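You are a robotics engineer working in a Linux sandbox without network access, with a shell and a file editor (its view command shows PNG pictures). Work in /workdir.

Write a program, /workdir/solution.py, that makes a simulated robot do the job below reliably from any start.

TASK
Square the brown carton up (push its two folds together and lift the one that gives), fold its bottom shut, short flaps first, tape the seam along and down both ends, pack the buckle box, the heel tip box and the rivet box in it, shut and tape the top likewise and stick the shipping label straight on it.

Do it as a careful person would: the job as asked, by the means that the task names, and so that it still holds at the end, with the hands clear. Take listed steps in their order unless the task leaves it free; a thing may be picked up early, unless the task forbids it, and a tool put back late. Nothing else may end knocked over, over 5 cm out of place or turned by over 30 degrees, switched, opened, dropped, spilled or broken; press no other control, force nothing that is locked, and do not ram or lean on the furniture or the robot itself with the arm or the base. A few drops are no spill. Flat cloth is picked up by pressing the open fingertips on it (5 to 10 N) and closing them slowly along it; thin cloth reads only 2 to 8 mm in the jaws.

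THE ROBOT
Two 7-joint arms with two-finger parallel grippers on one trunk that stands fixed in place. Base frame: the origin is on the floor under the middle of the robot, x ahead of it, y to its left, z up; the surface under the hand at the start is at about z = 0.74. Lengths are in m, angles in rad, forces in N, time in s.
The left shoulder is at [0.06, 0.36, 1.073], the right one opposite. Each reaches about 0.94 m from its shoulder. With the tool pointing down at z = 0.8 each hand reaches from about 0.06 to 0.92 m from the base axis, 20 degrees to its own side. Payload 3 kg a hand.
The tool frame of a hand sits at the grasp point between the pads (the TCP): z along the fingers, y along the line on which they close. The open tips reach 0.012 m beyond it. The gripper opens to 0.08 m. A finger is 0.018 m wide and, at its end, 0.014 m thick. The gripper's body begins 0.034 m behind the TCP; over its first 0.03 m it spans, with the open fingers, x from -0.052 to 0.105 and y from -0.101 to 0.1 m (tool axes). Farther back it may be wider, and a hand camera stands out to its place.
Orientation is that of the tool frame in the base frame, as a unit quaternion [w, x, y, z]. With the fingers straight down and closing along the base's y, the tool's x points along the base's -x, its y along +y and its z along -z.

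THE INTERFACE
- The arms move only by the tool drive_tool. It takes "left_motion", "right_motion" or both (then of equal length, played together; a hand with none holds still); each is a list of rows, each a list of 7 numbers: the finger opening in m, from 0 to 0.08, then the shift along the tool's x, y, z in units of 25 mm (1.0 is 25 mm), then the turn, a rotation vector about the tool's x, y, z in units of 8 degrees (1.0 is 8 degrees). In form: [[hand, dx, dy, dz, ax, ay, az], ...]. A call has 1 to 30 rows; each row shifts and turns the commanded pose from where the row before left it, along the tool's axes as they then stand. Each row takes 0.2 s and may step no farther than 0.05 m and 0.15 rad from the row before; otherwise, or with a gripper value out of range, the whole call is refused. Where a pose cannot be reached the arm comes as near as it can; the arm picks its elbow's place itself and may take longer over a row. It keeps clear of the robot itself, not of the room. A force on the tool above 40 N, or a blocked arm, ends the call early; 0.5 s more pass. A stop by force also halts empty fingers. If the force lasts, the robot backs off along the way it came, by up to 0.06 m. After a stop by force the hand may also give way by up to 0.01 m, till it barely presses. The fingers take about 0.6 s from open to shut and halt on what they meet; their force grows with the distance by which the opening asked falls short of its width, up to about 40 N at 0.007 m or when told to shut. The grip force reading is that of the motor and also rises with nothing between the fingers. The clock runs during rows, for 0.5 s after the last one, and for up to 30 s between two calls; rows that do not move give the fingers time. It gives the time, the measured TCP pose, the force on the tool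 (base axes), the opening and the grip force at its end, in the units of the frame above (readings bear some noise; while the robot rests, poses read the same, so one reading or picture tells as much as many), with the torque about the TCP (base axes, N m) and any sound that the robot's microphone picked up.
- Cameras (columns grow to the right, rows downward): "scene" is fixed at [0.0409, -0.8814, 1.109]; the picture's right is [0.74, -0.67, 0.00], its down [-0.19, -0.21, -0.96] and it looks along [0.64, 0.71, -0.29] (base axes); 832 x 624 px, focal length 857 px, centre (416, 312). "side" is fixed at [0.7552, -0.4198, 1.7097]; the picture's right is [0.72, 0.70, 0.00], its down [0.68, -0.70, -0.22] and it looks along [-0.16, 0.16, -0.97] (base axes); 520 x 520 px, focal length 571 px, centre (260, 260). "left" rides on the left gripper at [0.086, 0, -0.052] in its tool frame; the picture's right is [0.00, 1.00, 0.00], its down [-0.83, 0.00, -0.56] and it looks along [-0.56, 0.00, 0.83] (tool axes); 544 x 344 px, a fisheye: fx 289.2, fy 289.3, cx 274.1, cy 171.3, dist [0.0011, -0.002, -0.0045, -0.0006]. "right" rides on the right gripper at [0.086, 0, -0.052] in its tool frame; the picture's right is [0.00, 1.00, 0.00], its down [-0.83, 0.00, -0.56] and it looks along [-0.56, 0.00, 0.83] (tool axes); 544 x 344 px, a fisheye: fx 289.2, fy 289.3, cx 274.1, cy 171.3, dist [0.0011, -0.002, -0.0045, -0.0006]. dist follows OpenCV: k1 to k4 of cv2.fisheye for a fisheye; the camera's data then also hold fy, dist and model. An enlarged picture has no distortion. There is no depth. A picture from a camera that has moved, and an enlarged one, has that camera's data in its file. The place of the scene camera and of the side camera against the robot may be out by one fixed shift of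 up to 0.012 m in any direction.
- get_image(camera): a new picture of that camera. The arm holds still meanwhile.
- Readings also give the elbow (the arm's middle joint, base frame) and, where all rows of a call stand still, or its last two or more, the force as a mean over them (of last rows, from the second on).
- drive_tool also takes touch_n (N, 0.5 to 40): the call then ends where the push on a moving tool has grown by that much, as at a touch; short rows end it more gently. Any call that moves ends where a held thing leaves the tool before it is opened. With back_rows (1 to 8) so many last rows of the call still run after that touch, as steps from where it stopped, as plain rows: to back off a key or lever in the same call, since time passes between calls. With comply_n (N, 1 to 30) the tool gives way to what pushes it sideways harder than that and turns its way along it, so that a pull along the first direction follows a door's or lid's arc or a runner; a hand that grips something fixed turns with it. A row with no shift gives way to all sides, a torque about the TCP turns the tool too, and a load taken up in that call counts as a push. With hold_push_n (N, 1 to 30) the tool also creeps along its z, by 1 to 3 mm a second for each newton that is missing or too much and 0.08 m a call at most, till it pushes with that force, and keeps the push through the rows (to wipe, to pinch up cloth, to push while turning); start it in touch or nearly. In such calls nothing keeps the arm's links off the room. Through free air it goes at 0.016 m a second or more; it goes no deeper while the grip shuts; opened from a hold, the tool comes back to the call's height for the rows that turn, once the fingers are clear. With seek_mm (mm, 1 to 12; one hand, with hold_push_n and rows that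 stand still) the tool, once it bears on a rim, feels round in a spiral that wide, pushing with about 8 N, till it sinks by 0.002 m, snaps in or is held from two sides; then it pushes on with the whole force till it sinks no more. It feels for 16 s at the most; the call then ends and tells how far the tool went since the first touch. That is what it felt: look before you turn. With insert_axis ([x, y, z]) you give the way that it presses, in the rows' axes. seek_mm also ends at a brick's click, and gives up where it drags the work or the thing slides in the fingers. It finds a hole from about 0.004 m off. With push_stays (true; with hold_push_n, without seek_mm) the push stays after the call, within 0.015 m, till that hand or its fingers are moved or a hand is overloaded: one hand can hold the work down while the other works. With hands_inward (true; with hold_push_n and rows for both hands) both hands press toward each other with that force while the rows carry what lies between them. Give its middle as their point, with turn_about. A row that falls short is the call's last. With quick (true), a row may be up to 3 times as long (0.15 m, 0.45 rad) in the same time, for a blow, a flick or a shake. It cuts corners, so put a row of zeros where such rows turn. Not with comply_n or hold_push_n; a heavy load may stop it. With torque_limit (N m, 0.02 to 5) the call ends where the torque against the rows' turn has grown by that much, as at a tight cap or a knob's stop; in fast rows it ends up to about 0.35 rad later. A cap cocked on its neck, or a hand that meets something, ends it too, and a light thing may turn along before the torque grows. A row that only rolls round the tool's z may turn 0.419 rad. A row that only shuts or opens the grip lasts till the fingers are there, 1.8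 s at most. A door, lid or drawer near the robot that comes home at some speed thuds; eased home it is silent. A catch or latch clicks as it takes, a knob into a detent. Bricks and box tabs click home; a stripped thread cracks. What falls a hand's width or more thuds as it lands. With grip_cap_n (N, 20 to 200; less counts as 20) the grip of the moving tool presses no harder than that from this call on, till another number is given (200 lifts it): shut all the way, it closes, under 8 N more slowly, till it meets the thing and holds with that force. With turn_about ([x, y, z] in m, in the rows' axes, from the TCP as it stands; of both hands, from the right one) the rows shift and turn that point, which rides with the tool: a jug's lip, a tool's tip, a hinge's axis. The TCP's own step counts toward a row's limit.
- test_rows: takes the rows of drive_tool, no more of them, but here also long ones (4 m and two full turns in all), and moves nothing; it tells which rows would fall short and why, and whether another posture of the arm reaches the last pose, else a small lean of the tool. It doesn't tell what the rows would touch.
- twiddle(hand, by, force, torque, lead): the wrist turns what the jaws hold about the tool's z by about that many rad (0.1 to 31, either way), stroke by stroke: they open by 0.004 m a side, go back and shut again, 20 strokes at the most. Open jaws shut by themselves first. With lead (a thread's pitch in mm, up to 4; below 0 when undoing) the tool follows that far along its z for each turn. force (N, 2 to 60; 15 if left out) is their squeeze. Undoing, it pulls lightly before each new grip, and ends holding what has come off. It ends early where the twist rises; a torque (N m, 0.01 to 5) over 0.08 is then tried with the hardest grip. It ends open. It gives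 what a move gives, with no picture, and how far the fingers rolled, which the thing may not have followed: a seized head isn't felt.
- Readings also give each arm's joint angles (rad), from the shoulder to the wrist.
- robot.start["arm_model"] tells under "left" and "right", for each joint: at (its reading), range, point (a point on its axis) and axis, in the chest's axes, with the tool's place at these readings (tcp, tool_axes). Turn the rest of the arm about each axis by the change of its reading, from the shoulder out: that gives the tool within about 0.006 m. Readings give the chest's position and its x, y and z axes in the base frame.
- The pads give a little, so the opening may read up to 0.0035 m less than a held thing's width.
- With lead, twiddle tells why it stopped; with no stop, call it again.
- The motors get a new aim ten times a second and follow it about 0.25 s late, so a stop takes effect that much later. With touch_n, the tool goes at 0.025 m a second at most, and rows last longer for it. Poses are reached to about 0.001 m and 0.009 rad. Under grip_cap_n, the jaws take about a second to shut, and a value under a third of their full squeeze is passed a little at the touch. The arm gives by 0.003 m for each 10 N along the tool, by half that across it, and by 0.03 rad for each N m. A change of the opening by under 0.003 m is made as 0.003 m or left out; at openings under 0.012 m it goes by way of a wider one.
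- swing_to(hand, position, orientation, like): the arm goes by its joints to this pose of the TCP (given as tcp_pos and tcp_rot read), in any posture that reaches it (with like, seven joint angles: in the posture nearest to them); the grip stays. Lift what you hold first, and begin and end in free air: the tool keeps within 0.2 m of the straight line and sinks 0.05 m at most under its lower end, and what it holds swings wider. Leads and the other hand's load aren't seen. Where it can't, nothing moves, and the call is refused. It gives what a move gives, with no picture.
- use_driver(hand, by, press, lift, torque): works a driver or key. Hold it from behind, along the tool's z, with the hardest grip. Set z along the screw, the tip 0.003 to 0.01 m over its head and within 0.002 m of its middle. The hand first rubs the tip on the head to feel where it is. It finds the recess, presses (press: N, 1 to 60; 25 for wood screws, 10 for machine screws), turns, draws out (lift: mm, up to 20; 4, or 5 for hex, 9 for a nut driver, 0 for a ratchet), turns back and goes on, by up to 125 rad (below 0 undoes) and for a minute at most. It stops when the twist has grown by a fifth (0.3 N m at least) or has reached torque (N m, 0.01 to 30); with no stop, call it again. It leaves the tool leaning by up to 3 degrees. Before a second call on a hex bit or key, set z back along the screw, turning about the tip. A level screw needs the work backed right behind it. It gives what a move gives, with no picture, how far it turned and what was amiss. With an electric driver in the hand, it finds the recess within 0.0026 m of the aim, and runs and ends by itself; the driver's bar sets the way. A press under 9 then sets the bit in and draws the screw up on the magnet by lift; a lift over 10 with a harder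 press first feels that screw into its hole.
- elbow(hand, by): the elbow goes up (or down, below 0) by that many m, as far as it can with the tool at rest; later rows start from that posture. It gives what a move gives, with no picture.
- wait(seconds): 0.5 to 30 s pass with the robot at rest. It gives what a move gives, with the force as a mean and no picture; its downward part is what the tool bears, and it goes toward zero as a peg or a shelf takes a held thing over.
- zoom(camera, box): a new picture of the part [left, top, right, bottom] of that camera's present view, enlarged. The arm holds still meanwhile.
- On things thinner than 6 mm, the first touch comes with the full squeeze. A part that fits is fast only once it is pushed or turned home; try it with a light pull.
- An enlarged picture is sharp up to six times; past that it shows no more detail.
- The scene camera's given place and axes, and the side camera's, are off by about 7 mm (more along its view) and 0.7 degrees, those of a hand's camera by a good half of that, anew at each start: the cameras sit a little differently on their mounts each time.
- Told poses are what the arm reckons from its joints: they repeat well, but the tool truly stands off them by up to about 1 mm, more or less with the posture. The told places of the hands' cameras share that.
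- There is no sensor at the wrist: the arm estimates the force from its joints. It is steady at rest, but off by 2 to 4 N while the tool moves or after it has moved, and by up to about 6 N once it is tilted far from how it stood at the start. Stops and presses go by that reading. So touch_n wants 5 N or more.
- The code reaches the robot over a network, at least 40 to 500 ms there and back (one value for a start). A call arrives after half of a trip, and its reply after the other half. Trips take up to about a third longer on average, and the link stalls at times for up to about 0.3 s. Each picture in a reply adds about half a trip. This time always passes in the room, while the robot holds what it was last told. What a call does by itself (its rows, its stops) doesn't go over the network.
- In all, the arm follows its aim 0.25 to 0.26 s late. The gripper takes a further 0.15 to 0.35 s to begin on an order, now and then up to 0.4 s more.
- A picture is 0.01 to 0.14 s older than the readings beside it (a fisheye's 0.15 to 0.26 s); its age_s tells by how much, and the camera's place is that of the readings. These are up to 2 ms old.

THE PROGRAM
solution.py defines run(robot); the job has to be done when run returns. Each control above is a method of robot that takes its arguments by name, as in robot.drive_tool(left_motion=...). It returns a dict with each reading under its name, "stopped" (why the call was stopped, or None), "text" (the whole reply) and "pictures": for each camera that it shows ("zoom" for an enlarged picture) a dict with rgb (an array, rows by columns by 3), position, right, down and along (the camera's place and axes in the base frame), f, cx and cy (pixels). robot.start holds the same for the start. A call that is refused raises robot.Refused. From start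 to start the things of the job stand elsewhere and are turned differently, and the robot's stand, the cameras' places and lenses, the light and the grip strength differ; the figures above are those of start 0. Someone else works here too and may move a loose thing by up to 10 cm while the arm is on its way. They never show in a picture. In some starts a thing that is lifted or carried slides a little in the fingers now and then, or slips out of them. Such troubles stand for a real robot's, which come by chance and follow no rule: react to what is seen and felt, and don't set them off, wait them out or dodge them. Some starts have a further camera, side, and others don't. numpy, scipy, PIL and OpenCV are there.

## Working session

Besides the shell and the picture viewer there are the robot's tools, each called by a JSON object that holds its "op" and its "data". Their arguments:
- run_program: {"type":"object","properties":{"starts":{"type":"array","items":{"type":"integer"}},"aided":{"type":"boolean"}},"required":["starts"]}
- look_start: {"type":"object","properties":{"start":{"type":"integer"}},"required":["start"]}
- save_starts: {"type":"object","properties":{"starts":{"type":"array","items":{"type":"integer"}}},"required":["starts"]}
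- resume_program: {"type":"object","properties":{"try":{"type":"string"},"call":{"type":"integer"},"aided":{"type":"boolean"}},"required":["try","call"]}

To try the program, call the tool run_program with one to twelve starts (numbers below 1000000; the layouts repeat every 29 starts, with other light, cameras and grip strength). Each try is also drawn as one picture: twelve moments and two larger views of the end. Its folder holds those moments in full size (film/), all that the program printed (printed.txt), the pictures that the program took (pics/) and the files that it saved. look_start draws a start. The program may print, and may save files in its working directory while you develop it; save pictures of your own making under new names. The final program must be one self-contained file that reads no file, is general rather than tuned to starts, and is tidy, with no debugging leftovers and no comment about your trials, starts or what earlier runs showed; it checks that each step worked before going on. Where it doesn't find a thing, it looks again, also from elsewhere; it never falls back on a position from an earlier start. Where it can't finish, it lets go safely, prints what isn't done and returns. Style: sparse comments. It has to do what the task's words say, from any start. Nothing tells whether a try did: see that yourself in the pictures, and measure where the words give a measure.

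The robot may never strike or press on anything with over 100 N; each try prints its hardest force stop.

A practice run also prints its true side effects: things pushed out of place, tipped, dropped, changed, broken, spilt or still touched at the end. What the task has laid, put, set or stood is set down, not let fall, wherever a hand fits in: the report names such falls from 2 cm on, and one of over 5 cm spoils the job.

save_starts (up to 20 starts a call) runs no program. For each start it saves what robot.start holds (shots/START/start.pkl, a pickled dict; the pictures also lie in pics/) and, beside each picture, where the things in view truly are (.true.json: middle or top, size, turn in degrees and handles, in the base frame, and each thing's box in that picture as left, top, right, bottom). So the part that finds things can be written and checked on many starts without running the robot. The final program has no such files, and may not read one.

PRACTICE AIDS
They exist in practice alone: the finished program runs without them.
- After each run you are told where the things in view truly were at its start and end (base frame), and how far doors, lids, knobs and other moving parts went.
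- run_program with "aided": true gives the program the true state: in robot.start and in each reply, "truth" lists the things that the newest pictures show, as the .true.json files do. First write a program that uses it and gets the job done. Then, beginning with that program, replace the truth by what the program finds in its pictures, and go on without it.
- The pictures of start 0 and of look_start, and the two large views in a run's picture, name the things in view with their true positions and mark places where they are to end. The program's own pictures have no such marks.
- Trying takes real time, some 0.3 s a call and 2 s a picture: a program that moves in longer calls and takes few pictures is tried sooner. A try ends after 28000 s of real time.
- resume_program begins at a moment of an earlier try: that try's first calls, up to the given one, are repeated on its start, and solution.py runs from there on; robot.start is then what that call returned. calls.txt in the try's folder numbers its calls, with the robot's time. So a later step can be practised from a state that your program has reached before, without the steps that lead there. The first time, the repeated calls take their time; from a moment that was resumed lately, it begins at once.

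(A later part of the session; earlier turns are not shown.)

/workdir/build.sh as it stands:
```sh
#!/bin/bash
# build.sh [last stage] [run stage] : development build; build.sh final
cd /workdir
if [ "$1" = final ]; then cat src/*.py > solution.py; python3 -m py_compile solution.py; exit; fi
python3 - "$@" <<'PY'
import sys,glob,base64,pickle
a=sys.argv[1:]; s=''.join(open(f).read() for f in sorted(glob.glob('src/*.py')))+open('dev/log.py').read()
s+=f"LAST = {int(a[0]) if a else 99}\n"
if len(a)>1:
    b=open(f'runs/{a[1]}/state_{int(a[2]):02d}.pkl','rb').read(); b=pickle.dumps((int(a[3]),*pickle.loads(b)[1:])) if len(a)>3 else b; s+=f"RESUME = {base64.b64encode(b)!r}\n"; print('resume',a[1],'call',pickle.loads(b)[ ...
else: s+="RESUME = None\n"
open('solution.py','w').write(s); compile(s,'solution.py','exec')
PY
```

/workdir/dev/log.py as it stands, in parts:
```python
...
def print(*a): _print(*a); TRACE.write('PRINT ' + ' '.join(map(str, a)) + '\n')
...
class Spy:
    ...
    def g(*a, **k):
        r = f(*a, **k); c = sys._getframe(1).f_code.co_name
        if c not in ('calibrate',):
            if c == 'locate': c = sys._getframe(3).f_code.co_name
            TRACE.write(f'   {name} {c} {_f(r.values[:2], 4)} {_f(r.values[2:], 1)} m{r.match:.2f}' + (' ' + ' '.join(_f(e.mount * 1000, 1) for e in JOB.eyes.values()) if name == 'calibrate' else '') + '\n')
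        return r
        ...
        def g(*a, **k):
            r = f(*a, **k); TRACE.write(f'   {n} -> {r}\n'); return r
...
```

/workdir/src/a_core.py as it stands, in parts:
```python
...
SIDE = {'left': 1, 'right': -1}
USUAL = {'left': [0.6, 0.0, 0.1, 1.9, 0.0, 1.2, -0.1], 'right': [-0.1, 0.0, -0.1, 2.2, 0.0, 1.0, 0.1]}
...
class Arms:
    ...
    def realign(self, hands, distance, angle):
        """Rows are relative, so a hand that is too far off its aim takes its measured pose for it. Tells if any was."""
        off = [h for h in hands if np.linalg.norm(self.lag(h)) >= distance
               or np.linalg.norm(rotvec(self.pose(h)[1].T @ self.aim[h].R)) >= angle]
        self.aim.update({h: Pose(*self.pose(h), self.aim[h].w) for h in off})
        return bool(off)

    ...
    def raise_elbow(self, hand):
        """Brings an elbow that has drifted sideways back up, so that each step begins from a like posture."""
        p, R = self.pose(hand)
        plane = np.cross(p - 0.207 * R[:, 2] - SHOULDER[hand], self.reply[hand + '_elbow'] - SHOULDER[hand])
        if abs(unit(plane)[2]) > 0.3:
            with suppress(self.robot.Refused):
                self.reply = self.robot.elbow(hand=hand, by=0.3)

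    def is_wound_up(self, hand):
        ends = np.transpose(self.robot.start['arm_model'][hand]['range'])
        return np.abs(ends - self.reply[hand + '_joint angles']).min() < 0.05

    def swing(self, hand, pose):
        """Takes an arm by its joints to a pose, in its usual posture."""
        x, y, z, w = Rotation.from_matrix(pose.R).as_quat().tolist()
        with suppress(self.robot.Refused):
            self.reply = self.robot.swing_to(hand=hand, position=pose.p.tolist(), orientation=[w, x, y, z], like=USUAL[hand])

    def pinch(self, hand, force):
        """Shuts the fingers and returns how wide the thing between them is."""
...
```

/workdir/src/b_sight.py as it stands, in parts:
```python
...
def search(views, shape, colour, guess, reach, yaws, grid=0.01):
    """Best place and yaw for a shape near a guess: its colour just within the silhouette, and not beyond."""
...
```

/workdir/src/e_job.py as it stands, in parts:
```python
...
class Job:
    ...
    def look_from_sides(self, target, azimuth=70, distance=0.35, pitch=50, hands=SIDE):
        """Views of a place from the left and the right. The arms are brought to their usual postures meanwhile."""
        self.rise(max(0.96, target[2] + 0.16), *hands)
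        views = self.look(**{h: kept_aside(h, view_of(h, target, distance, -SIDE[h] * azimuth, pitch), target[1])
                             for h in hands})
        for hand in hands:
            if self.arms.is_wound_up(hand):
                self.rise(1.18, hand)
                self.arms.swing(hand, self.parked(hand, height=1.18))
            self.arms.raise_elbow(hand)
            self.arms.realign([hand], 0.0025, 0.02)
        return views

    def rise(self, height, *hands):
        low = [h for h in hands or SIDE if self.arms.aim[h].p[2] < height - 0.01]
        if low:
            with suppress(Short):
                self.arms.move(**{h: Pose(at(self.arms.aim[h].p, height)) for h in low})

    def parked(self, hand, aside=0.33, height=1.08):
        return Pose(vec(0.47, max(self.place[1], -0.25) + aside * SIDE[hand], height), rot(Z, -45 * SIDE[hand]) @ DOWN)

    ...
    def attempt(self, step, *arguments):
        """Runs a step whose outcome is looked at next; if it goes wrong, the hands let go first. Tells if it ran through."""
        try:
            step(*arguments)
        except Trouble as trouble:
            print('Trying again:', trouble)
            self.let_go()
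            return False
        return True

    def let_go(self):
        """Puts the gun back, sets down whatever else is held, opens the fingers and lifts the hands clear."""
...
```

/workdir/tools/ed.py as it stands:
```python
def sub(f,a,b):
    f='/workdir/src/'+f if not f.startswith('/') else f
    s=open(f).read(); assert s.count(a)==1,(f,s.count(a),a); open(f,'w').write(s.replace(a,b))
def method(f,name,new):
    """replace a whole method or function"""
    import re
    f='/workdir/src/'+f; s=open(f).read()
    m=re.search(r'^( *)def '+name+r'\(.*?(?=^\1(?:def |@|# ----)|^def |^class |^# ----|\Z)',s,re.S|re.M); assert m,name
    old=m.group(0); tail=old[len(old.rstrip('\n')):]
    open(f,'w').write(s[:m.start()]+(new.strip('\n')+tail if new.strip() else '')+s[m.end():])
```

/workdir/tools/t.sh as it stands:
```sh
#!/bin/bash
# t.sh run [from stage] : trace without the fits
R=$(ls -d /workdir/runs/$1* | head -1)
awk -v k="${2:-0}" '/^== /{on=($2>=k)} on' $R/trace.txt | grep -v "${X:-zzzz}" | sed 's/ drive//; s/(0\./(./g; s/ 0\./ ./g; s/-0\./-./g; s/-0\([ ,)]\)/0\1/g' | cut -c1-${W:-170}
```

```bash
cd /workdir; ls runs/078_start35/pics | tail -6; python3 -c "
from PIL import Image
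import glob
f=sorted(glob.glob('runs/078_start35/pics/*.png'))[-2:]
m=Image.new('RGB',(1088,344))
for i,x in enumerate(f): m.paste(Image.open(x),(544*i,0))
m=m.resize((1632,516),Image.LANCZOS); m.save('v/g.png')"; cat runs/077_start50/joints.txt | sed -n '100,330p' | awk 'NR%3==0' | cut -c1-130
```

```text
192_right.json
192_right.png
195_left.json
195_left.png
196_right.json
196_right.png
139 rise:950 (0.90 0.83 0.12 0.90 -0.18 1.36 1.09) (-0.04 0.46 -0.70 1.61 0.32 1.18 -0.70)
142 find_handle:1062 (0.36 -0.41 -0.20 2.48 -0.09 1.07 -0.56) (0.39 0.03 -0.86 2.00 0.04 1.15 0.78)
148 find_handle:1062 (0.36 -0.41 -0.20 2.48 -0.09 1.07 -0.56) (-0.07 0.39 -0.76 1.57 0.06 1.31 -1.46)
152 grip_handle:1093 (0.36 -0.41 -0.20 2.48 -0.09 1.07 -0.56) (-0.30 0.95 -0.57 1.64 0.69 0.76 -0.85)
155 fetch_gun:1109 (0.36 -0.41 -0.20 2.48 -0.09 1.07 -0.56) (-0.13 0.80 -0.54 1.88 0.66 0.64 -0.97)
158 find_handle:1057 (0.36 -0.42 -0.20 2.48 -0.09 1.07 -0.56) (0.08 0.30 -0.83 1.76 0.24 1.18 -0.71)
163 find_handle:1062 (0.36 -0.42 -0.20 2.48 -0.09 1.07 -0.56) (0.11 0.04 -0.84 2.01 0.05 1.09 -0.73)
168 come_down:1076 (0.36 -0.42 -0.20 2.48 -0.09 1.07 -0.56) (-0.20 0.68 -0.43 2.08 0.94 0.41 -1.21)
171 flip_gun:1120 (0.36 -0.42 -0.20 2.48 -0.09 1.07 -0.56) (0.09 0.61 -0.91 1.49 0.54 1.22 0.38)
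174 flip_gun:1122 (0.36 -0.41 -0.20 2.48 -0.09 1.07 -0.56) (-1.15 1.49 0.43 0.50 0.24 1.57 1.02)
177 find_handle:1062 (0.36 -0.41 -0.20 2.48 -0.09 1.07 -0.56) (-1.16 0.17 0.79 1.86 -0.10 1.18 0.91)
183 find_handle:1062 (0.36 -0.41 -0.20 2.48 -0.09 1.07 -0.56) (-1.30 0.58 0.91 1.38 -0.63 1.51 -1.05)
187 grip_handle:1093 (0.36 -0.41 -0.20 2.48 -0.09 1.07 -0.56) (-1.27 1.08 0.70 1.42 -0.99 0.98 -1.28)
190 fetch_gun:1109 (0.36 -0.41 -0.20 2.48 -0.09 1.07 -0.56) (-1.26 0.81 0.63 1.86 -0.71 0.71 -0.11)
193 find_handle:1057 (0.36 -0.42 -0.20 2.47 -0.09 1.08 -0.56) (-1.51 0.35 0.96 1.76 -0.30 1.19 -0.36)
198 find_handle:1062 (0.36 -0.42 -0.20 2.47 -0.09 1.08 -0.56) (-1.88 0.08 1.18 2.01 -0.07 1.09 -0.65)
205 raise_elbow:242 (0.70 0.34 0.12 1.51 0.01 1.19 -0.42) (-2.66 0.33 2.60 2.26 -0.07 1.13 -1.24)
208 bear:233 (1.00 0.90 -0.07 1.07 -0.04 1.11 1.06) (-2.51 0.51 2.12 2.30 -0.46 1.16 -0.92)
212 pick:1026 (1.00 0.90 -0.07 1.08 -0.04 1.11 1.06) (-2.85 -0.87 2.01 1.70 0.83 1.19 -0.92)
216 release:1176 (0.84 0.88 0.21 1.07 -0.28 1.17 1.16) (-2.85 -0.81 2.00 1.68 0.77 1.22 -0.89)
219 find_handle:1057 (-1.55 1.21 2.06 2.38 -0.96 1.62 0.16) (-2.83 -0.72 1.89 1.54 0.67 1.42 -0.83)
224 find_handle:1062 (-1.55 1.21 2.06 2.38 -0.96 1.62 0.16) (-2.51 -0.88 1.43 1.94 0.89 1.44 -1.29)
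231 raise_elbow:242 (0.36 0.40 0.55 1.50 -0.17 1.20 -0.31) (-1.64 -0.98 1.11 2.17 0.94 1.61 -2.03)
234 hold_shut:1557 (0.82 0.91 0.24 1.09 -0.31 1.12 1.16) (-0.95 -0.28 0.43 2.32 0.13 1.08 -1.38)
238 pick:1026 (0.82 0.91 0.24 1.09 -0.31 1.12 1.16) (-0.96 0.59 0.39 1.74 -0.28 0.87 -0.34)
242 pick:1032 (0.82 0.91 0.24 1.09 -0.31 1.12 1.16) (-0.91 0.83 0.31 1.70 -0.37 0.68 -0.29)
245 bear:233 (0.82 0.90 0.24 1.09 -0.31 1.11 1.16) (-0.92 0.77 0.33 1.71 -0.35 0.72 -0.30)
248 straighten:842 (0.82 0.91 0.24 1.09 -0.31 1.12 1.16) (-0.84 0.84 0.67 1.47 0.95 1.66 1.07)
251 feel:831 (0.82 0.91 0.24 1.09 -0.31 1.12 1.16) (-0.68 0.84 0.71 1.49 1.03 1.47 1.07)
254 feel:831 (0.82 0.91 0.24 1.09 -0.31 1.12 1.16) (-0.69 0.83 0.71 1.51 1.03 1.47 1.05)
257 far_end:856 (0.82 0.91 0.24 1.09 -0.31 1.12 1.16) (-0.71 0.75 0.74 1.51 1.07 1.50 1.13)
260 feel:831 (0.82 0.91 0.24 1.09 -0.31 1.12 1.16) (-0.84 0.61 0.81 1.71 1.10 1.50 0.94)
263 feel:831 (0.82 0.91 0.24 1.09 -0.31 1.12 1.16) (-0.84 0.62 0.81 1.72 1.10 1.50 0.93)
266 feel:831 (0.82 0.91 0.24 1.09 -0.31 1.11 1.16) (-0.83 0.62 0.81 1.71 1.10 1.50 0.93)
269 run:897 (0.55 0.27 0.26 1.95 -0.19 0.88 0.98) (-1.09 0.15 0.84 2.23 1.28 1.73 0.54)
272 run:899 (0.58 0.79 0.30 1.38 0.04 0.72 0.81) (-1.17 -0.30 0.69 2.71 1.21 2.04 -0.33)
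275 bear:233 (0.59 0.80 0.30 1.38 0.03 0.72 0.81) (-1.17 -0.30 0.69 2.71 1.22 2.04 -0.33)
278 feel:831 (0.59 0.80 0.30 1.38 0.03 0.72 0.81) (-1.22 -0.10 0.64 2.92 0.97 1.80 -1.21)
281 near_end:880 (0.59 0.80 0.30 1.38 0.03 0.71 0.81) (-1.21 0.09 0.64 2.88 0.94 1.64 -1.24)
284 run:904 (0.59 0.80 0.30 1.38 0.03 0.71 0.81) (-1.29 0.05 0.51 2.42 0.84 2.04 -0.05)
287 put_gun:1048 (0.37 0.39 0.36 1.76 0.17 0.77 0.64) (-0.93 0.79 0.34 1.72 -0.38 0.70 -0.29)
290 rise:950 (0.37 0.39 0.36 1.76 0.17 0.77 0.64) (-1.00 0.47 0.44 1.70 -0.23 1.02 -0.38)
295 is_taped:1572 (0.50 0.14 0.55 1.81 -0.09 1.08 0.13) (-0.44 0.75 0.71 0.91 -0.34 1.68 -2.05)
302 bear:233 (0.07 0.89 0.72 1.89 2.01 0.86 -0.62) (-0.93 0.70 0.50 2.10 0.90 1.56 -0.28)
305 posture:1393 (0.35 0.34 0.49 1.55 -0.12 1.20 -0.37) (-0.88 -0.29 0.66 2.18 0.30 1.20 -1.58)
310 release:1174 (0.75 0.64 0.59 1.75 -2.03 1.54 0.55) (-1.10 -0.16 0.47 2.20 0.08 1.08 -1.46)
315 raise_elbow:242 (0.23 0.36 0.64 1.55 -0.18 1.20 -0.34) (-0.88 -0.28 0.67 2.23 0.30 1.15 -1.57)
318 release:1174 (0.70 0.67 0.66 1.74 -2.07 1.57 0.55) (-1.10 -0.15 0.47 2.20 0.08 1.08 -1.46)
323 raise_elbow:242 (0.15 0.38 0.74 1.55 -0.23 1.21 -0.31) (-1.24 -0.43 0.95 2.18 0.47 1.26 -1.71)
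326 upend:1356 (0.64 0.70 0.74 1.74 -2.12 1.62 0.55) (-1.00 -0.15 0.37 2.20 0.06 1.08 -1.44)
329 posture:1393 (-0.21 0.72 1.35 1.53 -0.70 1.35 -0.06) (-0.81 -0.27 0.60 2.23 0.28 1.14 -1.57)
334 upend:1356 (0.63 0.69 0.75 1.76 -2.12 1.62 0.49) (-1.00 -0.15 0.37 2.21 0.07 1.07 -1.45)
337 posture:1393 (-0.21 0.72 1.35 1.52 -0.69 1.35 -0.07) (-0.81 -0.27 0.60 2.23 0.29 1.14 -1.56)
342 upend:1356 (0.61 0.70 0.77 1.76 -2.13 1.62 0.52) (-1.05 -0.15 0.42 2.21 0.07 1.07 -1.46)
345 posture:1393 (-0.21 0.70 1.34 1.52 -0.68 1.35 -0.07) (-0.78 -0.27 0.58 2.24 0.28 1.13 -1.56)
350 upend:1356 (0.62 0.70 0.76 1.75 -2.12 1.62 0.50) (-1.01 -0.15 0.38 2.20 0.06 1.08 -1.45)
353 posture:1393 (-0.21 0.72 1.35 1.52 -0.69 1.36 -0.08) (-1.24 -0.44 0.95 2.18 0.48 1.26 -1.72)
358 upend:1355 (0.45 0.22 0.72 2.22 -1.98 1.39 -0.75) (-1.03 -0.15 0.40 2.21 0.07 1.07 -1.45)
361 release:1176 (0.65 0.68 0.78 1.79 -2.09 1.66 0.55) (-1.56 -0.26 0.88 2.15 0.22 1.17 -1.57)
366 raise_elbow:242 (0.16 0.39 0.73 1.54 -0.23 1.22 -0.32) (-0.82 -0.29 0.60 2.19 0.29 1.19 -1.57)
```

View /workdir/v/g.png

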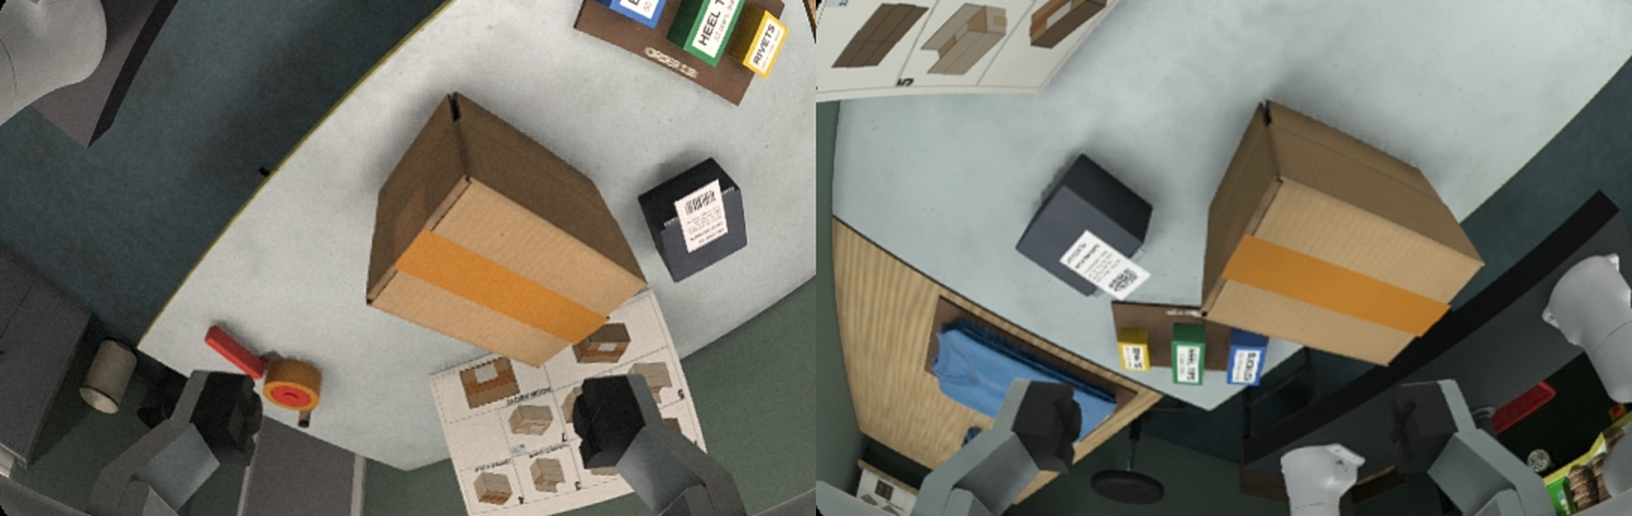

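```bash
cd /workdir; W=230 tools/t.sh 077_start50 5 | head -40; ls runs | grep 'start21$'
```

```text
== 5 turn_over after call 297
298 631s find_carton:1459 L(.529 -.138 1.117) F(0 2 2) w79.6 R(.531 -.403 1.119) F(4 1 -2) w79.9 C(.582 -.348 .864) y4 t90 w90 B:90,90,90,90 T:0,,1,1
   fit fit_carton (.5771 -.2708) (4.0 90.3 83.3 82.7 82.5 82.0) m0.96
301 638s tip_onto_end:1413 L(.506 -.185 .884) F(-2 8 3) w39.4 R(.520 -.366 .885) F(4 -6 -1) w40.1 C(.583 -.348 .864) y4 t90 w90 B:90,90,90,90 T:0,,1,1
302 639s bear:233 L(.506 -.185 .884) F(-2 10 4) w39.4 R(.520 -.367 .885) F(5 -8 -2) w40.1 C(.582 -.348 .864) y4 t90 w90 B:90,90,90,90 T:0,,1,1
303 646s tip_onto_end:1417 L(.617 -.172 .914) F(0 1 3) w39.6 R(.618 -.357 .915) F(0 1 0) w40.0 C(.597 -.341 .848) y90 t90 w90 B:90,90,90,90 T:0,,1,1
304 650s tip_onto_end:1417 L(.618 -.115 1.034) F(0 0 3) w39.6 R(.619 -.415 1.035) F(2 1 -1) w40.0 C(.597 -.341 .848) y90 t90 w90 B:90,90,90,90 T:0,,1,1
305 656s posture:1393 L(.541 -.108 1.124) F(2 2 2) w79.6 R(.543 -.421 1.125) F(2 3 -2) w79.9 C(.597 -.341 .848) y90 t90 w90 B:90,90,90,90 T:0,,1,1
   fit posture (.5753 -.2103) (-7.6 97.3 106.2 97.0 102.2 89.0) m0.28
   fit posture (.5974 -.2642) (.3) m0.91
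   fit posture (.5468 -.2829) (90.0 103.8 -2.6 -7.1 -.6 -1.9) m0.34
   posture -> on_end
308 662s upend:1355 L(.461 -.115 1.086) F(3 0 1) w39.6 R(.471 -.649 1.081) F(4 2 -1) w79.9 C(.597 -.341 .848) y90 t90 w90 B:90,,90,90 T:0,0,1,1
309 665s upend:1356 L(.462 -.252 1.050) F(2 0 1) w39.6 C(.597 -.341 .848) y90 t90 w90 B:90,90,90,90 T:0,0,1,1
   SHORT left h: row 12 (row 12: the arm would meet the other arm; short by .013 m and .14 rad)[[0.754, .635, .59, 1.744, -2.028, 1.541, .548]]
PRINT Trying again: an arm fell short
310 666s release:1174 L(.462 -.252 1.050) F(3 0 1) w59.6 R(.471 -.649 1.081) F(4 1 0) w79.9 C(.597 -.341 .848) y90 t90 w90 B:90,90,90,90 T:0,0,1,1
311 667s release:1176 L(.462 -.252 1.050) F(2 0 1) w59.6 R(.471 -.649 1.091) F(2 2 -2) w79.9 C(.597 -.341 .848) y90 t90 w90 B:90,90,90,90 T:0,0,1,1
   SHORT left h: row 1 (row 1: the arm would meet the other arm; short by .01 m and .0 rad)[[0.754, .635, .59, 1.744, -2.028, 1.541, .548]]
312 671s posture:1393 L(.541 -.109 1.124) F(0 -1 2) w79.6 R(.542 -.419 1.104) F(2 0 -3) w79.9 C(.597 -.341 .848) y90 t90 w90 B:90,90,90,90 T:0,,1,1
315 673s raise_elbow:242 elbow L(.541 -.109 1.124) F(1 0 2) w79.6 C(.597 -.341 .848) y90 t90 w90 B:90,90,90,90 T:0,,1,1
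   SHORT left h: row 1[[0.229, .361, .637, 1.55, -.183, 1.203, -.34]]
   fit posture (.5752 -.3176) (7.1 82.7 103.6 98.8 105.5 87.9) m0.26
   fit posture (.5976 -.2641) (.3) m0.91
   fit posture (.5472 -.2828) (90.2 104.1 -2.0 -6.7 -1.0 -1.3) m0.34
   posture -> on_end
316 678s upend:1355 L(.462 -.115 1.087) F(1 1 1) w39.6 R(.471 -.650 1.081) F(3 4 -1) w79.9 C(.597 -.341 .848) y90 t90 w90 B:90,,90,90 T:0,,1,1
317 681s upend:1356 L(.462 -.256 1.049) F(1 -1 -1) w39.6 C(.597 -.341 .848) y90 t90 w90 B:90,90,90,90 T:0,0,1,1
   SHORT left h: row 12 (row 12: the arm would meet the other arm; short by .011 m and .105 rad)[[0.698, .665, .661, 1.742, -2.072, 1.566, .552]]
PRINT Trying again: an arm fell short
318 683s release:1174 L(.462 -.255 1.049) F(1 0 -1) w59.6 R(.471 -.650 1.081) F(2 3 -2) w79.9 C(.597 -.341 .848) y90 t90 w90 B:90,90,90,90 T:0,0,1,1
319 684s release:1176 L(.433 -.255 1.048) F(2 -1 1) w59.6 R(.471 -.650 1.111) F(2 1 -5) w79.9 C(.597 -.341 .848) y90 t90 w90 B:90,90,90,90 T:0,0,1,1
320 688s posture:1393 L(.541 -.107 1.124) F(1 2 1) w79.6 R(.541 -.421 1.124) F(2 2 -1) w79.9 C(.597 -.341 .848) y90 t90 w90 B:90,90,90,90 T:0,,1,1
323 690s raise_elbow:242 elbow L(.541 -.107 1.124) F(1 1 1) w79.6 C(.597 -.341 .848) y90 t90 w90 B:90,90,90,90 T:0,,1,1
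   SHORT left h: row 1[[0.147, .38, .737, 1.555, -.232, 1.206, -.309]]
324 692s raise_elbow:242 elbow R(.541 -.421 1.124) F(3 3 -2) w79.9 C(.597 -.341 .848) y90 t90 w90 B:90,90,90,90 T:0,,1,1
   SHORT right : row 1[[-.815, -.288, .599, 2.194, .283, 1.189, -1.562]]
   fit posture (.5742 -.2102) (-9.8 98.8 96.0 94.2 106.8 90.8) m0.31
   fit posture (.5975 -.2641) (.1) m0.92
   fit posture (.5469 -.2828) (90.2 104.2 -3.0 -7.4 -.6 -1.7) m0.36
045_start21
046_start21
057_start21
058_start21
060_start21
069_start21
070_start21
```

```bash
cd /workdir; grep upend runs/070_start21/joints.txt | tail -8; grep upend runs/070_start21/trace.txt | tail -8 | cut -c1-150; echo; for r in runs/075_* runs/077_*; do echo -n "$(basename $r) "; grep upend $r/joints.txt | tail -6 | head -1; done
```

```text
075_start17 192 upend:1340 (0.57 0.67 0.73 2.05 -2.13 1.69 0.89) (0.24 -0.33 -0.66 2.33 -0.23 1.09 -1.08)
075_start18 181 upend:1340 (-1.23 -0.70 2.38 2.01 -1.57 1.04 1.04) (0.27 -0.35 -0.69 2.33 -0.25 1.09 -1.07)
075_start19 179 upend:1340 (0.63 0.65 0.66 2.04 -2.09 1.66 0.91) (0.23 -0.33 -0.66 2.33 -0.23 1.10 -1.08)
075_start20 51 upend:1341 (0.90 0.82 0.45 1.82 -2.05 1.64 -2.20) (0.16 -0.25 -0.69 2.25 -0.18 1.09 -1.21)
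075_start22 196 upend:1340 (-1.03 -0.89 2.11 2.00 -1.40 0.81 1.03) (0.05 -0.30 -0.49 2.33 -0.16 1.08 -1.13)
075_start23 197 upend:1340 (0.76 0.73 0.51 1.82 -2.10 1.56 0.84) (-0.21 -0.21 -0.33 2.26 -0.07 1.08 -1.28)
075_start25 193 upend:1340 (0.46 0.75 0.88 2.07 -2.20 1.79 0.85) (0.39 -0.40 -0.80 2.34 -0.31 1.10 -1.01)
075_start26 184 upend:1340 (0.53 0.84 0.80 1.85 -2.27 1.71 0.76) (-0.66 -0.21 0.09 2.27 0.02 1.07 -1.35)
075_start27 194 upend:1340 (0.75 0.73 0.53 1.82 -2.10 1.57 0.84) (0.09 -0.25 -0.62 2.27 -0.16 1.08 -1.22)
075_start28 199 upend:1340 (-0.99 -0.89 2.10 2.03 -1.39 0.82 1.03) (0.28 -0.35 -0.70 2.33 -0.26 1.10 -1.06)
077_start30 199 upend:1356 (0.50 0.77 0.80 1.97 -2.22 1.72 0.82) (-0.17 -0.25 -0.32 2.31 -0.09 1.08 -1.22)
077_start31 206 upend:1356 (1.01 0.73 0.21 1.70 -1.97 1.40 0.85) (-0.44 -0.15 -0.15 2.22 -0.03 1.08 -1.36)
077_start33 192 upend:1356 (0.84 0.57 0.44 2.04 -1.98 1.57 0.95) (0.18 -0.33 -0.61 2.33 -0.22 1.09 -1.08)
077_start35 447 upend:1356 (1.11 0.53 0.15 2.04 -1.89 1.45 0.99) (-0.32 -0.27 -0.14 2.33 -0.05 1.08 -1.22)
077_start37 194 upend:1356 (0.83 0.71 0.41 1.79 -2.06 1.50 0.86) (0.13 -0.24 -0.66 2.25 -0.16 1.09 -1.22)
077_start41 172 upend:1356 (0.54 0.70 0.79 2.06 -2.14 1.74 0.88) (0.30 -0.36 -0.72 2.33 -0.27 1.10 -1.04)
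077_start44 190 upend:1356 (-0.85 -1.16 1.89 2.05 -1.10 0.59 0.93) (0.40 -0.40 -0.81 2.33 -0.32 1.11 -1.00)
077_start47 185 upend:1356 (0.62 0.64 0.68 2.06 -2.09 1.68 0.92) (0.20 -0.35 -0.63 2.35 -0.22 1.09 -1.07)
077_start49 180 upend:1356 (0.69 0.62 0.60 2.05 -2.06 1.64 0.93) (0.01 -0.29 -0.46 2.33 -0.15 1.08 -1.15)
077_start50 341 upend:1355 (0.44 0.21 0.73 2.22 -1.98 1.38 -0.75) (-1.05 -0.15 0.42 2.21 0.07 1.07 -1.46)
077_start52 195 upend:1356 (0.96 0.68 0.25 1.80 -1.99 1.43 0.89) (-0.34 -0.20 -0.20 2.27 -0.04 1.07 -1.31)
077_start53 187 upend:1356 (0.46 0.75 0.86 2.05 -2.21 1.77 0.84) (0.04 -0.30 -0.48 2.33 -0.16 1.09 -1.13)
```

```bash
cd /workdir; python3 - <<'E'
import glob,re,numpy as np
L=[];R=[]
for r in sorted(glob.glob('runs/07[57]_*')):
    rows=[]
    for l in open(r+'/joints.txt'):
        if re.search(r'find_carton|posture|find_tube|calibrate_eyes',l):
            a,b=[list(map(float,x.split())) for x in re.findall(r'\(([^)]*)\)',l)]
            rows.append(a+b)
    rows=np.array(rows)
    print(r[5:], 'L q1 %.1f..%.1f q3 %.1f..%.1f q5 %.1f..%.1f| R q1 %.1f..%.1f q3 %.1f..%.1f q5 %.1f..%.1f'%tuple(f(rows[:,i]) for i in (0,2,4,7,9,11) for f in (np.min,np.max)), 'swings', open(r+'/trace.txt').read().count(' swing'))
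E
```

```text
075_start17 L q1 -1.2..0.5 q3 0.1..1.9 q5 -1.6..0.4| R q1 0.1..1.1 q3 -1.0..-0.0 q5 -0.3..0.1 swings 0
075_start18 L q1 -1.6..0.7 q3 0.3..2.4 q5 -1.8..0.5| R q1 0.1..1.1 q3 -0.9..-0.2 q5 -0.3..0.0 swings 0
075_start19 L q1 -0.9..0.6 q3 0.2..1.7 q5 -1.6..0.1| R q1 0.0..1.1 q3 -1.0..-0.0 q5 -0.3..0.1 swings 0
075_start20 L q1 0.3..0.7 q3 0.2..0.6 q5 -0.4..0.1| R q1 0.0..0.6 q3 -0.7..-0.2 q5 -0.2..0.0 swings 0
075_start22 L q1 -1.8..0.8 q3 0.1..2.4 q5 -1.4..0.6| R q1 -0.1..0.8 q3 -0.9..0.1 q5 -0.4..0.1 swings 0
075_start23 L q1 -0.1..0.8 q3 -0.1..1.3 q5 -1.5..0.0| R q1 -0.6..0.2 q3 -0.2..0.5 q5 -0.1..0.3 swings 0
075_start25 L q1 -1.6..0.6 q3 0.3..2.2 q5 -0.9..0.5| R q1 0.1..1.0 q3 -0.8..-0.1 q5 -0.3..0.0 swings 0
075_start26 L q1 -0.1..0.8 q3 -0.1..1.7 q5 -1.3..0.0| R q1 -1.0..-0.1 q3 -0.1..0.9 q5 -0.1..0.4 swings 0
075_start27 L q1 -0.1..1.2 q3 -0.6..1.3 q5 -0.6..0.3| R q1 -0.2..0.9 q3 -0.8..0.0 q5 -0.3..0.0 swings 0
075_start28 L q1 -1.8..0.5 q3 0.3..2.5 q5 -0.5..0.5| R q1 0.1..1.2 q3 -1.1..-0.1 q5 -0.4..0.1 swings 0
077_start30 L q1 -0.3..0.8 q3 -0.1..1.7 q5 -1.6..0.0| R q1 -0.6..0.3 q3 -0.2..0.6 q5 -0.1..0.3 swings 0
077_start31 L q1 0.2..0.9 q3 -0.1..0.9 q5 -1.1..0.1| R q1 -0.5..0.5 q3 -0.5..0.2 q5 -0.1..0.2 swings 0
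077_start33 L q1 -0.6..0.6 q3 0.3..1.5 q5 -1.6..0.1| R q1 0.1..1.0 q3 -0.8..-0.1 q5 -0.2..0.0 swings 0
077_start35 L q1 -0.5..1.1 q3 -0.5..1.4 q5 -0.5..0.1| R q1 -0.6..0.9 q3 -0.8..0.7 q5 -0.2..0.3 swings 0
077_start37 L q1 -0.0..0.8 q3 -0.0..1.2 q5 -1.5..0.0| R q1 -0.2..0.9 q3 -0.9..-0.1 q5 -0.3..0.0 swings 0
077_start41 L q1 -0.6..0.7 q3 0.2..1.7 q5 -1.6..0.3| R q1 0.1..1.1 q3 -1.0..-0.2 q5 -0.3..0.0 swings 0
077_start44 L q1 -1.6..0.6 q3 0.3..2.4 q5 -0.6..2.1| R q1 0.2..0.9 q3 -0.8..-0.2 q5 -0.4..0.0 swings 0
077_start47 L q1 -0.6..0.7 q3 0.1..1.6 q5 -1.8..0.2| R q1 0.1..1.0 q3 -0.9..-0.2 q5 -0.4..0.0 swings 0
077_start49 L q1 -0.8..0.8 q3 -0.2..1.4 q5 -1.5..0.5| R q1 -0.0..0.7 q3 -0.8..-0.1 q5 -0.1..0.0 swings 0
077_start50 L q1 -0.2..0.8 q3 0.1..1.5 q5 -1.0..0.0| R q1 -2.1..0.5 q3 -0.6..2.2 q5 -0.4..0.9 swings 0
077_start52 L q1 0.2..1.2 q3 -0.6..0.9 q5 -1.4..0.1| R q1 -0.3..0.2 q3 -0.2..0.2 q5 -0.0..0.2 swings 0
077_start53 L q1 -0.5..0.7 q3 0.1..1.8 q5 -1.9..0.1| R q1 -0.1..1.1 q3 -0.9..-0.1 q5 -0.4..0.1 swings 0
```

```bash
cd /workdir; python3 - <<'E'
exec(open('tools/ed.py').read())
sub('a_core.py',".min() < 0.05",".min() < 0.4")
sub('e_job.py','''        for hand in hands:
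            if self.arms.is_wound_up(hand):
                self.rise(1.18, hand)
                self.arms.swing(hand, self.parked(hand, height=1.18))
            self.arms.raise_elbow(hand)
            self.arms.realign([hand], 0.0025, 0.02)
        return views
''','''        for hand in hands:
            self.arms.raise_elbow(hand)
            if self.arms.is_wound_up(hand):
                self.unwind(hand)
        return views

    def unwind(self, *hands):
        self.rise(1.18, *hands)
        for hand in hands:
            self.arms.swing(hand, self.parked(hand, height=1.18))
''')
sub('a_core.py','''                self.reply = self.robot.elbow(hand=hand, by=0.3)
''','''                self.reply = self.robot.elbow(hand=hand, by=0.3)
        self.realign([hand], 0.0025, 0.02)
''')
sub('a_core.py','''orientation=[w, x, y, z], like=USUAL[hand])
''','''orientation=[w, x, y, z], like=USUAL[hand])
            self.realign([hand], 0, 0)
''')
sub('e_job.py','''            self.let_go()
            return False
''','''            self.let_go()
            if isinstance(trouble, Short):
                self.unwind(*SIDE)
            return False
''')
E
./build.sh 6 077_start50 5
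```

```text
resume 077_start50 call 297
```

{"op": "resume_program", "data": {"try": "077_start50", "call": 297, "aided": true}}

```text
start 50: the program ran to its end; ended at 831 s after 105 calls; force stops 0; side effects: none; picture: runs/079_start50/film.png
truly, at the start (base frame, m): brown carton middle [0.629, -0.337, 0.742], turned -71.0 degrees; buckle box middle [0.618, 0.05, 0.766], turned -8.0 degrees; brown carton inside top [0.589, -0.35, 0.818], turned -71.0 degrees; heel tip box middle [0.606, -0.038, 0.767], turned -8.0 degrees; rivet box middle [0.595, -0.121, 0.764], turned -8.0 degrees; shipping label middle [0.78, -0.05, 0.815], turned -106.0 degrees; brown carton left bottom flap middle [0.542, -0.334, 0.748], turned to 0.0 degrees (shut 90.0, open 0.0); brown carton front bottom flap middle [0.548, -0.364, 0.742], turned to 0.0 degrees (shut 90.0, open 0.0); brown carton back bottom flap middle [0.596, -0.506, 0.751], turned to 0.0 degrees (shut 90.0, open 0.0); brown carton left wall middle [0.62, -0.308, 0.748], turned to 2.0 degrees (shut 90.0, open 0.0); brown carton right bottom flap middle [0.609, -0.534, 0.744], turned to -0.0 degrees (shut 90.0, open 0.0); order board middle [0.597, -0.033, 0.744], turned -98.0 degrees; brown carton back wall middle [0.677, -0.479, 0.751], turned to 178.0 degrees (shut 90.0, open 0.0); brown carton right wall middle [0.687, -0.507, 0.744], turned to 2.0 degrees (shut 90.0, open 0.0); brown carton left top flap middle [0.698, -0.282, 0.748], turned to 0.0 degrees (shut 90.0, open 0.0); brown carton front top flap middle [0.711, -0.309, 0.742], turned to 0.0 degrees (shut 90.0, open 0.0)
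truly, at the end (base frame, m): brown carton middle [0.607, -0.36, 0.79], turned -90.0 degrees; buckle box middle [0.53, -0.36, 0.761], turned 0.0 degrees; brown carton inside top [0.531, -0.36, 0.748], turned -90.0 degrees; heel tip box middle [0.53, -0.304, 0.766], turned 0.0 degrees; rivet box middle [0.53, -0.415, 0.763], turned 0.0 degrees; shipping label middle [0.78, -0.05, 0.815], turned -106.0 degrees; brown carton front top flap middle [0.607, -0.36, 0.876], turned to 0.5 degrees (shut 90.0, open 0.0); brown carton back top flap middle [0.454, -0.36, 0.876], turned to 0.5 degrees (shut 90.0, open 0.0); brown carton left top flap middle [0.531, -0.253, 0.872], turned to -1.3 degrees (shut 90.0, open 0.0); brown carton right top flap middle [0.531, -0.468, 0.872], turned to -1.5 degrees (shut 90.0, open 0.0); brown carton back wall middle [0.454, -0.36, 0.79], turned to 90.1 degrees (shut 90.0, open 0.0); brown carton left wall middle [0.531, -0.254, 0.79], turned to 89.9 degrees (shut 90.0, open 0.0); brown carton right wall middle [0.531, -0.467, 0.79], turned to 89.9 degrees (shut 90.0, open 0.0); brown carton front bottom flap middle [0.569, -0.36, 0.742], turned to 90.0 degrees (shut 90.0, open 0.0); brown carton left bottom flap middle [0.531, -0.292, 0.745], turned to 89.7 degrees (shut 90.0, open 0.0); brown carton right bottom flap middle [0.531, -0.429, 0.745], turned to 89.7 degrees (shut 90.0, open 0.0)
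truly, parts that move: brown carton left bottom flap turns from 90 (shut) to 0 (open) degrees: 0 at the start, 0 to 108.9 on the way, 89.7 at the end; brown carton front bottom flap turns from 90 (shut) to 0 (open) degrees: 0 at the start, -0.5 to 90.3 on the way, 90 at the end; brown carton back bottom flap turns from 90 (shut) to 0 (open) degrees: 0 at the start, -1.9 to 90.3 on the way, 90 at the end; brown carton left wall turns from 90 (shut) to 0 (open) degrees: 2 at the start, 2 to 134.3 on the way, 89.9 at the end; brown carton right bottom flap turns from 90 (shut) to 0 (open) degrees: -0 at the start, -0 to 111.3 on the way, 89.7 at the end; brown carton back wall turns from 90 (shut) to 0 (open) degrees: 178 at the start, 45.7 to 178 on the way, 90.1 at the end; brown carton right wall turns from 90 (shut) to 0 (open) degrees: 2 at the start, 2 to 134.3 on the way, 89.9 at the end; brown carton left top flap turns from 90 (shut) to 0 (open) degrees: 0 at the start, -4.1 to 0 on the way, -1.3 at the end
Trying again: an arm fell short
```

```bash
cd /workdir; W=200 tools/t.sh 079_start50 5 | grep -v 'fit ' | sed -n 8,34p; sed -n 7,22p runs/079_start50/joints.txt
```

```text
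   posture -> on_end
308 662s upend:1364 L(.462 -.115 1.086) F(4 -1 0) w39.6 R(.470 -.651 1.079) F(2 2 1) w79.9 C(.598 -.341 .848) y90 t90 w90 B:90,,90,90 T:0,0,1,1
309 665s upend:1365 L(.462 -.253 1.049) F(3 0 1) w39.6 C(.598 -.341 .848) y90 t90 w90 B:90,90,90,90 T:0,0,1,1
   SHORT left h: row 12 (row 12: the arm would meet the other arm; short by .011 m and .122 rad)[[0.747, .641, .597, 1.744, -2.039, 1.541, .56]]
PRINT Trying again: an arm fell short
310 666s release:1183 L(.463 -.254 1.049) F(2 0 1) w59.6 R(.470 -.650 1.079) F(2 2 0) w79.9 C(.598 -.341 .848) y90 t90 w90 B:90,90,90,90 T:0,0,1,1
311 667s release:1185 L(.463 -.254 1.049) F(2 0 1) w59.6 R(.470 -.650 1.089) F(2 2 -1) w79.9 C(.598 -.341 .848) y90 t90 w90 B:90,90,90,90 T:0,0,1,1
   SHORT left h: row 1 (row 1: the arm would meet the other arm; short by .01 m and .0 rad)[[0.747, .641, .597, 1.742, -2.039, 1.541, .559]]
312 668s rise:957 L(.463 -.254 1.049) F(2 0 1) w59.6 R(.470 -.651 1.112) F(1 3 -3) w79.9 C(.598 -.341 .848) y90 t90 w90 B:90,90,90,90 T:0,0,1,1
   SHORT left h: row 1 (row 1: the arm would meet the other arm; short by .044 m and .0 rad)[[0.747, .641, .597, 1.742, -2.039, 1.541, .559]]
313 672s swing:253 swing L(.470 .080 1.180) F(0 0 2) w59.6 R(.469 -.650 1.112) F(2 4 -3) w79.9 C(.598 -.341 .848) y90 t90 w90 B:,,, T:0,,1,1
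314 676s swing:253 swing R(.470 -.580 1.180) F(2 1 -2) w79.9 C(.598 -.341 .848) y90 t90 w90 B:90,,, T:0,,1,1
315 678s posture:1402 L(.541 -.108 1.124) F(1 0 0) w79.6 R(.541 -.420 1.125) F(2 2 0) w79.9 C(.598 -.341 .848) y90 t90 w90 B:90,90,90,90 T:0,,1,1
318 681s raise_elbow:242 elbow R(.541 -.420 1.125) F(2 1 -2) w79.9 C(.598 -.341 .848) y90 t90 w90 B:90,90,90,90 T:0,,1,1
   SHORT right : row 1[[0.023, -.243, -.169, 2.203, .075, 1.155, -1.4]]
   posture -> on_end
319 687s upend:1364 L(.463 -.114 1.085) F(1 0 1) w39.6 R(.470 -.649 1.080) F(5 3 -1) w79.9 C(.598 -.341 .848) y90 t90 w90 B:90,,90,90 T:0,0,1,1
320 691s upend:1365 L(.503 -.264 .956) F(1 -1 -1) w39.6 R(.470 -.649 1.080) F(3 4 -2) w79.9 C(.598 -.341 .848) y90 t90 w90 B:90,90,90,90 T:0,0,1,1
321 694s upend:1366 L(.503 -.265 .955) F(1 0 -1) w3.2 C(.597 -.342 .849) y84 t90 w90 B:90,90,90,90 T:0,0,1,1
322 695s upend:1366 L(.503 -.265 .955) F(1 -1 -1) w3.2 C(.597 -.342 .849) y84 t90 w90 B:90,90,90,90 T:0,0,1,1
323 701s upend:1369 L(.530 -.254 .899) F(0 1 2) w3.2 C(.607 -.357 .797) y-90 t90 w90 B:90,90,90,90 T:-4,0,1,1
324 703s upend:1373 L(.530 -.253 .885) F(0 1 2) w3.2 C(.607 -.361 .790) y-90 t90 w90 B:90,90,90,90 T:0,0,1,1
325 704s upend:1374 L(.530 -.253 .885) F(0 1 2) w30.2 C(.607 -.361 .790) y-90 t90 w90 B:90,90,90,90 T:0,0,1,1
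326 705s rise:957 L(.531 -.253 1.021) F(1 1 0) w30.2 C(.607 -.361 .790) y-90 t90 w90 B:90,,90,90 T:0,0,1,1
327 708s posture:1402 L(.474 -.203 1.125) F(1 0 1) w79.7 R(.473 -.515 1.124) F(2 1 -2) w79.9 C(.607 -.361 .790) y-90 t90 w90 B:90,90,,90 T:0,0,1,1
330 710s raise_elbow:242 elbow L(.473 -.204 1.125) F(1 0 0) w79.7 C(.607 -.361 .790) y-90 t90 w90 B:90,90,,90 T:0,0,1,1
   SHORT left h: row 1[[0.62, .421, .394, 1.415, -.138, 1.232, -.206]]
308 upend:1364 (0.64 0.19 0.51 2.21 -1.94 1.35 -0.74) (-1.11 -0.16 0.47 2.21 0.09 1.07 -1.47)
309 upend:1365 (0.75 0.64 0.60 1.74 -2.04 1.54 0.56) (-1.10 -0.16 0.47 2.21 0.08 1.07 -1.47)
310 release:1183 (0.75 0.64 0.60 1.74 -2.04 1.54 0.56) (-1.10 -0.16 0.47 2.21 0.08 1.07 -1.47)
311 release:1185 (0.75 0.64 0.60 1.74 -2.04 1.54 0.56) (-1.10 -0.17 0.46 2.19 0.09 1.10 -1.47)
312 rise:957 (0.75 0.64 0.60 1.74 -2.04 1.54 0.56) (-1.10 -0.18 0.45 2.15 0.09 1.16 -1.48)
313 swing:253 (0.60 -0.21 -0.00 2.02 -0.00 1.33 -0.19) (-1.10 -0.19 0.45 2.15 0.09 1.16 -1.48)
314 swing:253 (0.60 -0.21 -0.00 2.02 -0.00 1.33 -0.19) (0.78 -0.66 -0.98 2.08 -0.55 1.49 -0.81)
315 posture:1402 (0.68 0.30 0.09 1.56 0.02 1.19 -0.46) (1.11 -0.60 -1.08 2.18 -0.45 1.24 -0.99)
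318 raise_elbow:242 (0.68 0.30 0.09 1.55 0.02 1.19 -0.46) (0.02 -0.24 -0.17 2.20 0.07 1.16 -1.40)
319 upend:1364 (0.98 0.17 0.15 2.21 -1.91 1.29 -0.72) (-0.21 -0.15 -0.39 2.21 -0.06 1.07 -1.35)
320 upend:1365 (1.04 0.80 0.17 1.57 -1.95 1.37 0.81) (-0.21 -0.15 -0.39 2.21 -0.06 1.07 -1.35)
321 upend:1366 (1.04 0.80 0.17 1.57 -1.95 1.37 0.81) (-0.21 -0.15 -0.39 2.21 -0.06 1.07 -1.35)
322 upend:1366 (1.04 0.80 0.17 1.57 -1.95 1.37 0.81) (-0.21 -0.15 -0.39 2.21 -0.06 1.07 -1.35)
323 upend:1369 (0.61 1.00 0.53 1.07 -0.47 1.18 1.11) (-0.21 -0.15 -0.39 2.21 -0.06 1.07 -1.35)
324 upend:1373 (0.61 1.01 0.52 1.09 -0.48 1.15 1.11) (-0.21 -0.15 -0.39 2.21 -0.06 1.07 -1.35)
325 upend:1374 (0.61 1.01 0.52 1.08 -0.48 1.15 1.11) (-0.21 -0.15 -0.39 2.21 -0.06 1.07 -1.35)
```

```bash
cd /workdir; for r in runs/0[4-7]*; do [ -f $r/trace.txt ] || continue; grep -H 'left the tool\|held thing' $r/trace.txt | grep -v PRINT | sed 's/runs\///; s/\/trace.txt//; s/ C(.*STOP/ STOP/' | cut -c1-200; done; echo; ls runs | sed 's/.*start//' | sort -n | uniq | tr '\n' ' '
```

```text
049_start7:18 21s take_gun:794 drive R(0.478 -0.513 0.800) F(-1 0 -1) w0.0 T-0.09 STOP row 4 (right hand): the held thing left the tool; the commanded pose i
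049_start7:FAILED 1 square_up: Trouble('stopped in row 4 (right hand): the held thing left the tool; the commanded pose is now the measured one') at square_up:938 lay_flat_ready:861 take_gun:794 one:1
057_start24:210 454s tape_seam:1238 drive L(0.483 -0.177 0.928) F(-1 0 7) w33.3 R(0.610 -0.535 1.040) F(0 2 2) w0.0 T0.07 STOP row 6 (right hand): the held thing left the tool; the commanded pose i SO
058_start24:135 298s straighten_gun:1248 drive L(0.512 -0.179 0.929) F(1 3 6) w33.6 R(0.599 -0.629 0.975) F(-1 0 0) w0.0 T-0.20 STOP row 11 (right hand): the held thing left the tool; the commanded po
060_start2:216 448s put_in:1382 drive R(0.560 -0.075 0.970) F(1 2 -1) w42.1 STOP row 6 (right hand): the held thing left the tool; the commanded pose i SOUND heard: thud
069_start21:127 271s straighten_gun:1297 drive L(0.521 -0.266 0.929) F(-2 1 6) w33.9 R(0.720 -0.475 1.129) F(3 -0 5) w0.0 T-0.28 G14 STOP row 30 (right hand): the held thing left the tool; the command
070_start21:135 277s straighten_gun:1297 drive L(0.522 -0.267 0.929) F(-1 -0 6) w33.9 R(0.710 -0.480 1.152) F(2 -0 5) w0.0 T-0.33 G14 STOP row 3 (right hand): the held thing left the tool; the command
071_start12:180 365s feel:772 drive R(0.742 -0.124 1.043) F(1 1 -1) w0.0 T0.05 G17 STOP row 10 (right hand): the held thing left the tool; the commanded pose  SOUND heard: thud
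071_start24:330 717s pick:969 drive L(0.524 -0.213 0.855) F(0 2 7) w33.3 R(0.607 -0.683 0.800) F(-1 0 1) w0.0 STOP row 4 (right hand): the held thing left the tool; the commanded pose i
071_start24:371 798s put_gun:982 drive R(0.599 -0.682 0.939) F(-0 2 1) w0.0 T0.03 G19 STOP row 20 (right hand): the held thing left the tool; the commanded pose 
074_start24:126 283s straighten:833 drive L(0.523 -0.214 0.929) F(1 2 5) w33.9 R(0.600 -0.681 0.865) F(-2 1 2) w0.0 T-0.15 G18 STOP row 4 (right hand): the held thing left the tool; the commanded pose
075_start18:322 698s straighten:833 drive R(0.518 -0.630 0.909) F(0 2 -2) w0.0 T0.01 G30 STOP row 7 (right hand): the held thing left the tool; the commanded pose i
075_start22:338 651s straighten:833 drive L(0.524 -0.183 0.854) F(-2 -0 8) w33.4 R(0.735 -0.362 1.033) F(-0 0 0) w0.0 T0.03 G20 STOP row 26 (right hand): the held thing left the tool; the commanded po
075_start22:393 742s fetch_gun:1097 drive R(0.585 -0.577 0.939) F(-2 0 2) w0.0 STOP row 19 (right hand): the held thing left the tool; the commanded pose 
077_start30:248 507s put_in:1626 drive R(0.492 0.068 0.898) F(-1 -1 0) w33.3 STOP row 3 (right hand): the held thing left the tool; the commanded pose i
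077_start44:260 541s put_in:1626 drive L(0.419 0.236 0.875) F(1 -1 0) w28.4 STOP row 3 (left hand): the held thing left the tool; the commanded pose is
077_start50:123 270s pick:1035 drive L(0.520 -0.271 0.930) F(-1 0 6) w34.2 R(0.598 -0.747 0.800) F(2 2 -2) w0.0 STOP row 4 (right hand): the held thing left the tool; the commanded pose i
077_start50:136 288s straighten:842 drive L(0.521 -0.272 0.930) F(-1 1 6) w34.4 R(0.599 -0.748 0.919) F(2 2 -2) w0.0 T0.14 G28 STOP row 7 (right hand): the held thing left the tool; the commanded pose
077_start52:334 664s straighten:842 drive L(0.524 -0.215 0.855) F(-2 2 6) w33.6 R(0.520 -0.677 0.879) F(0 1 1) w0.0 T0.12 G25 STOP row 5 (right hand): the held thing left the tool; the commanded pose 

0 1 2 3 4 5 6 7 8 9 10 11 12 13 14 15 16 17 18 19 20 21 22 23 24 25 26 27 28 30 31 33 35 37 41 44 47 49 50 52 53 
```

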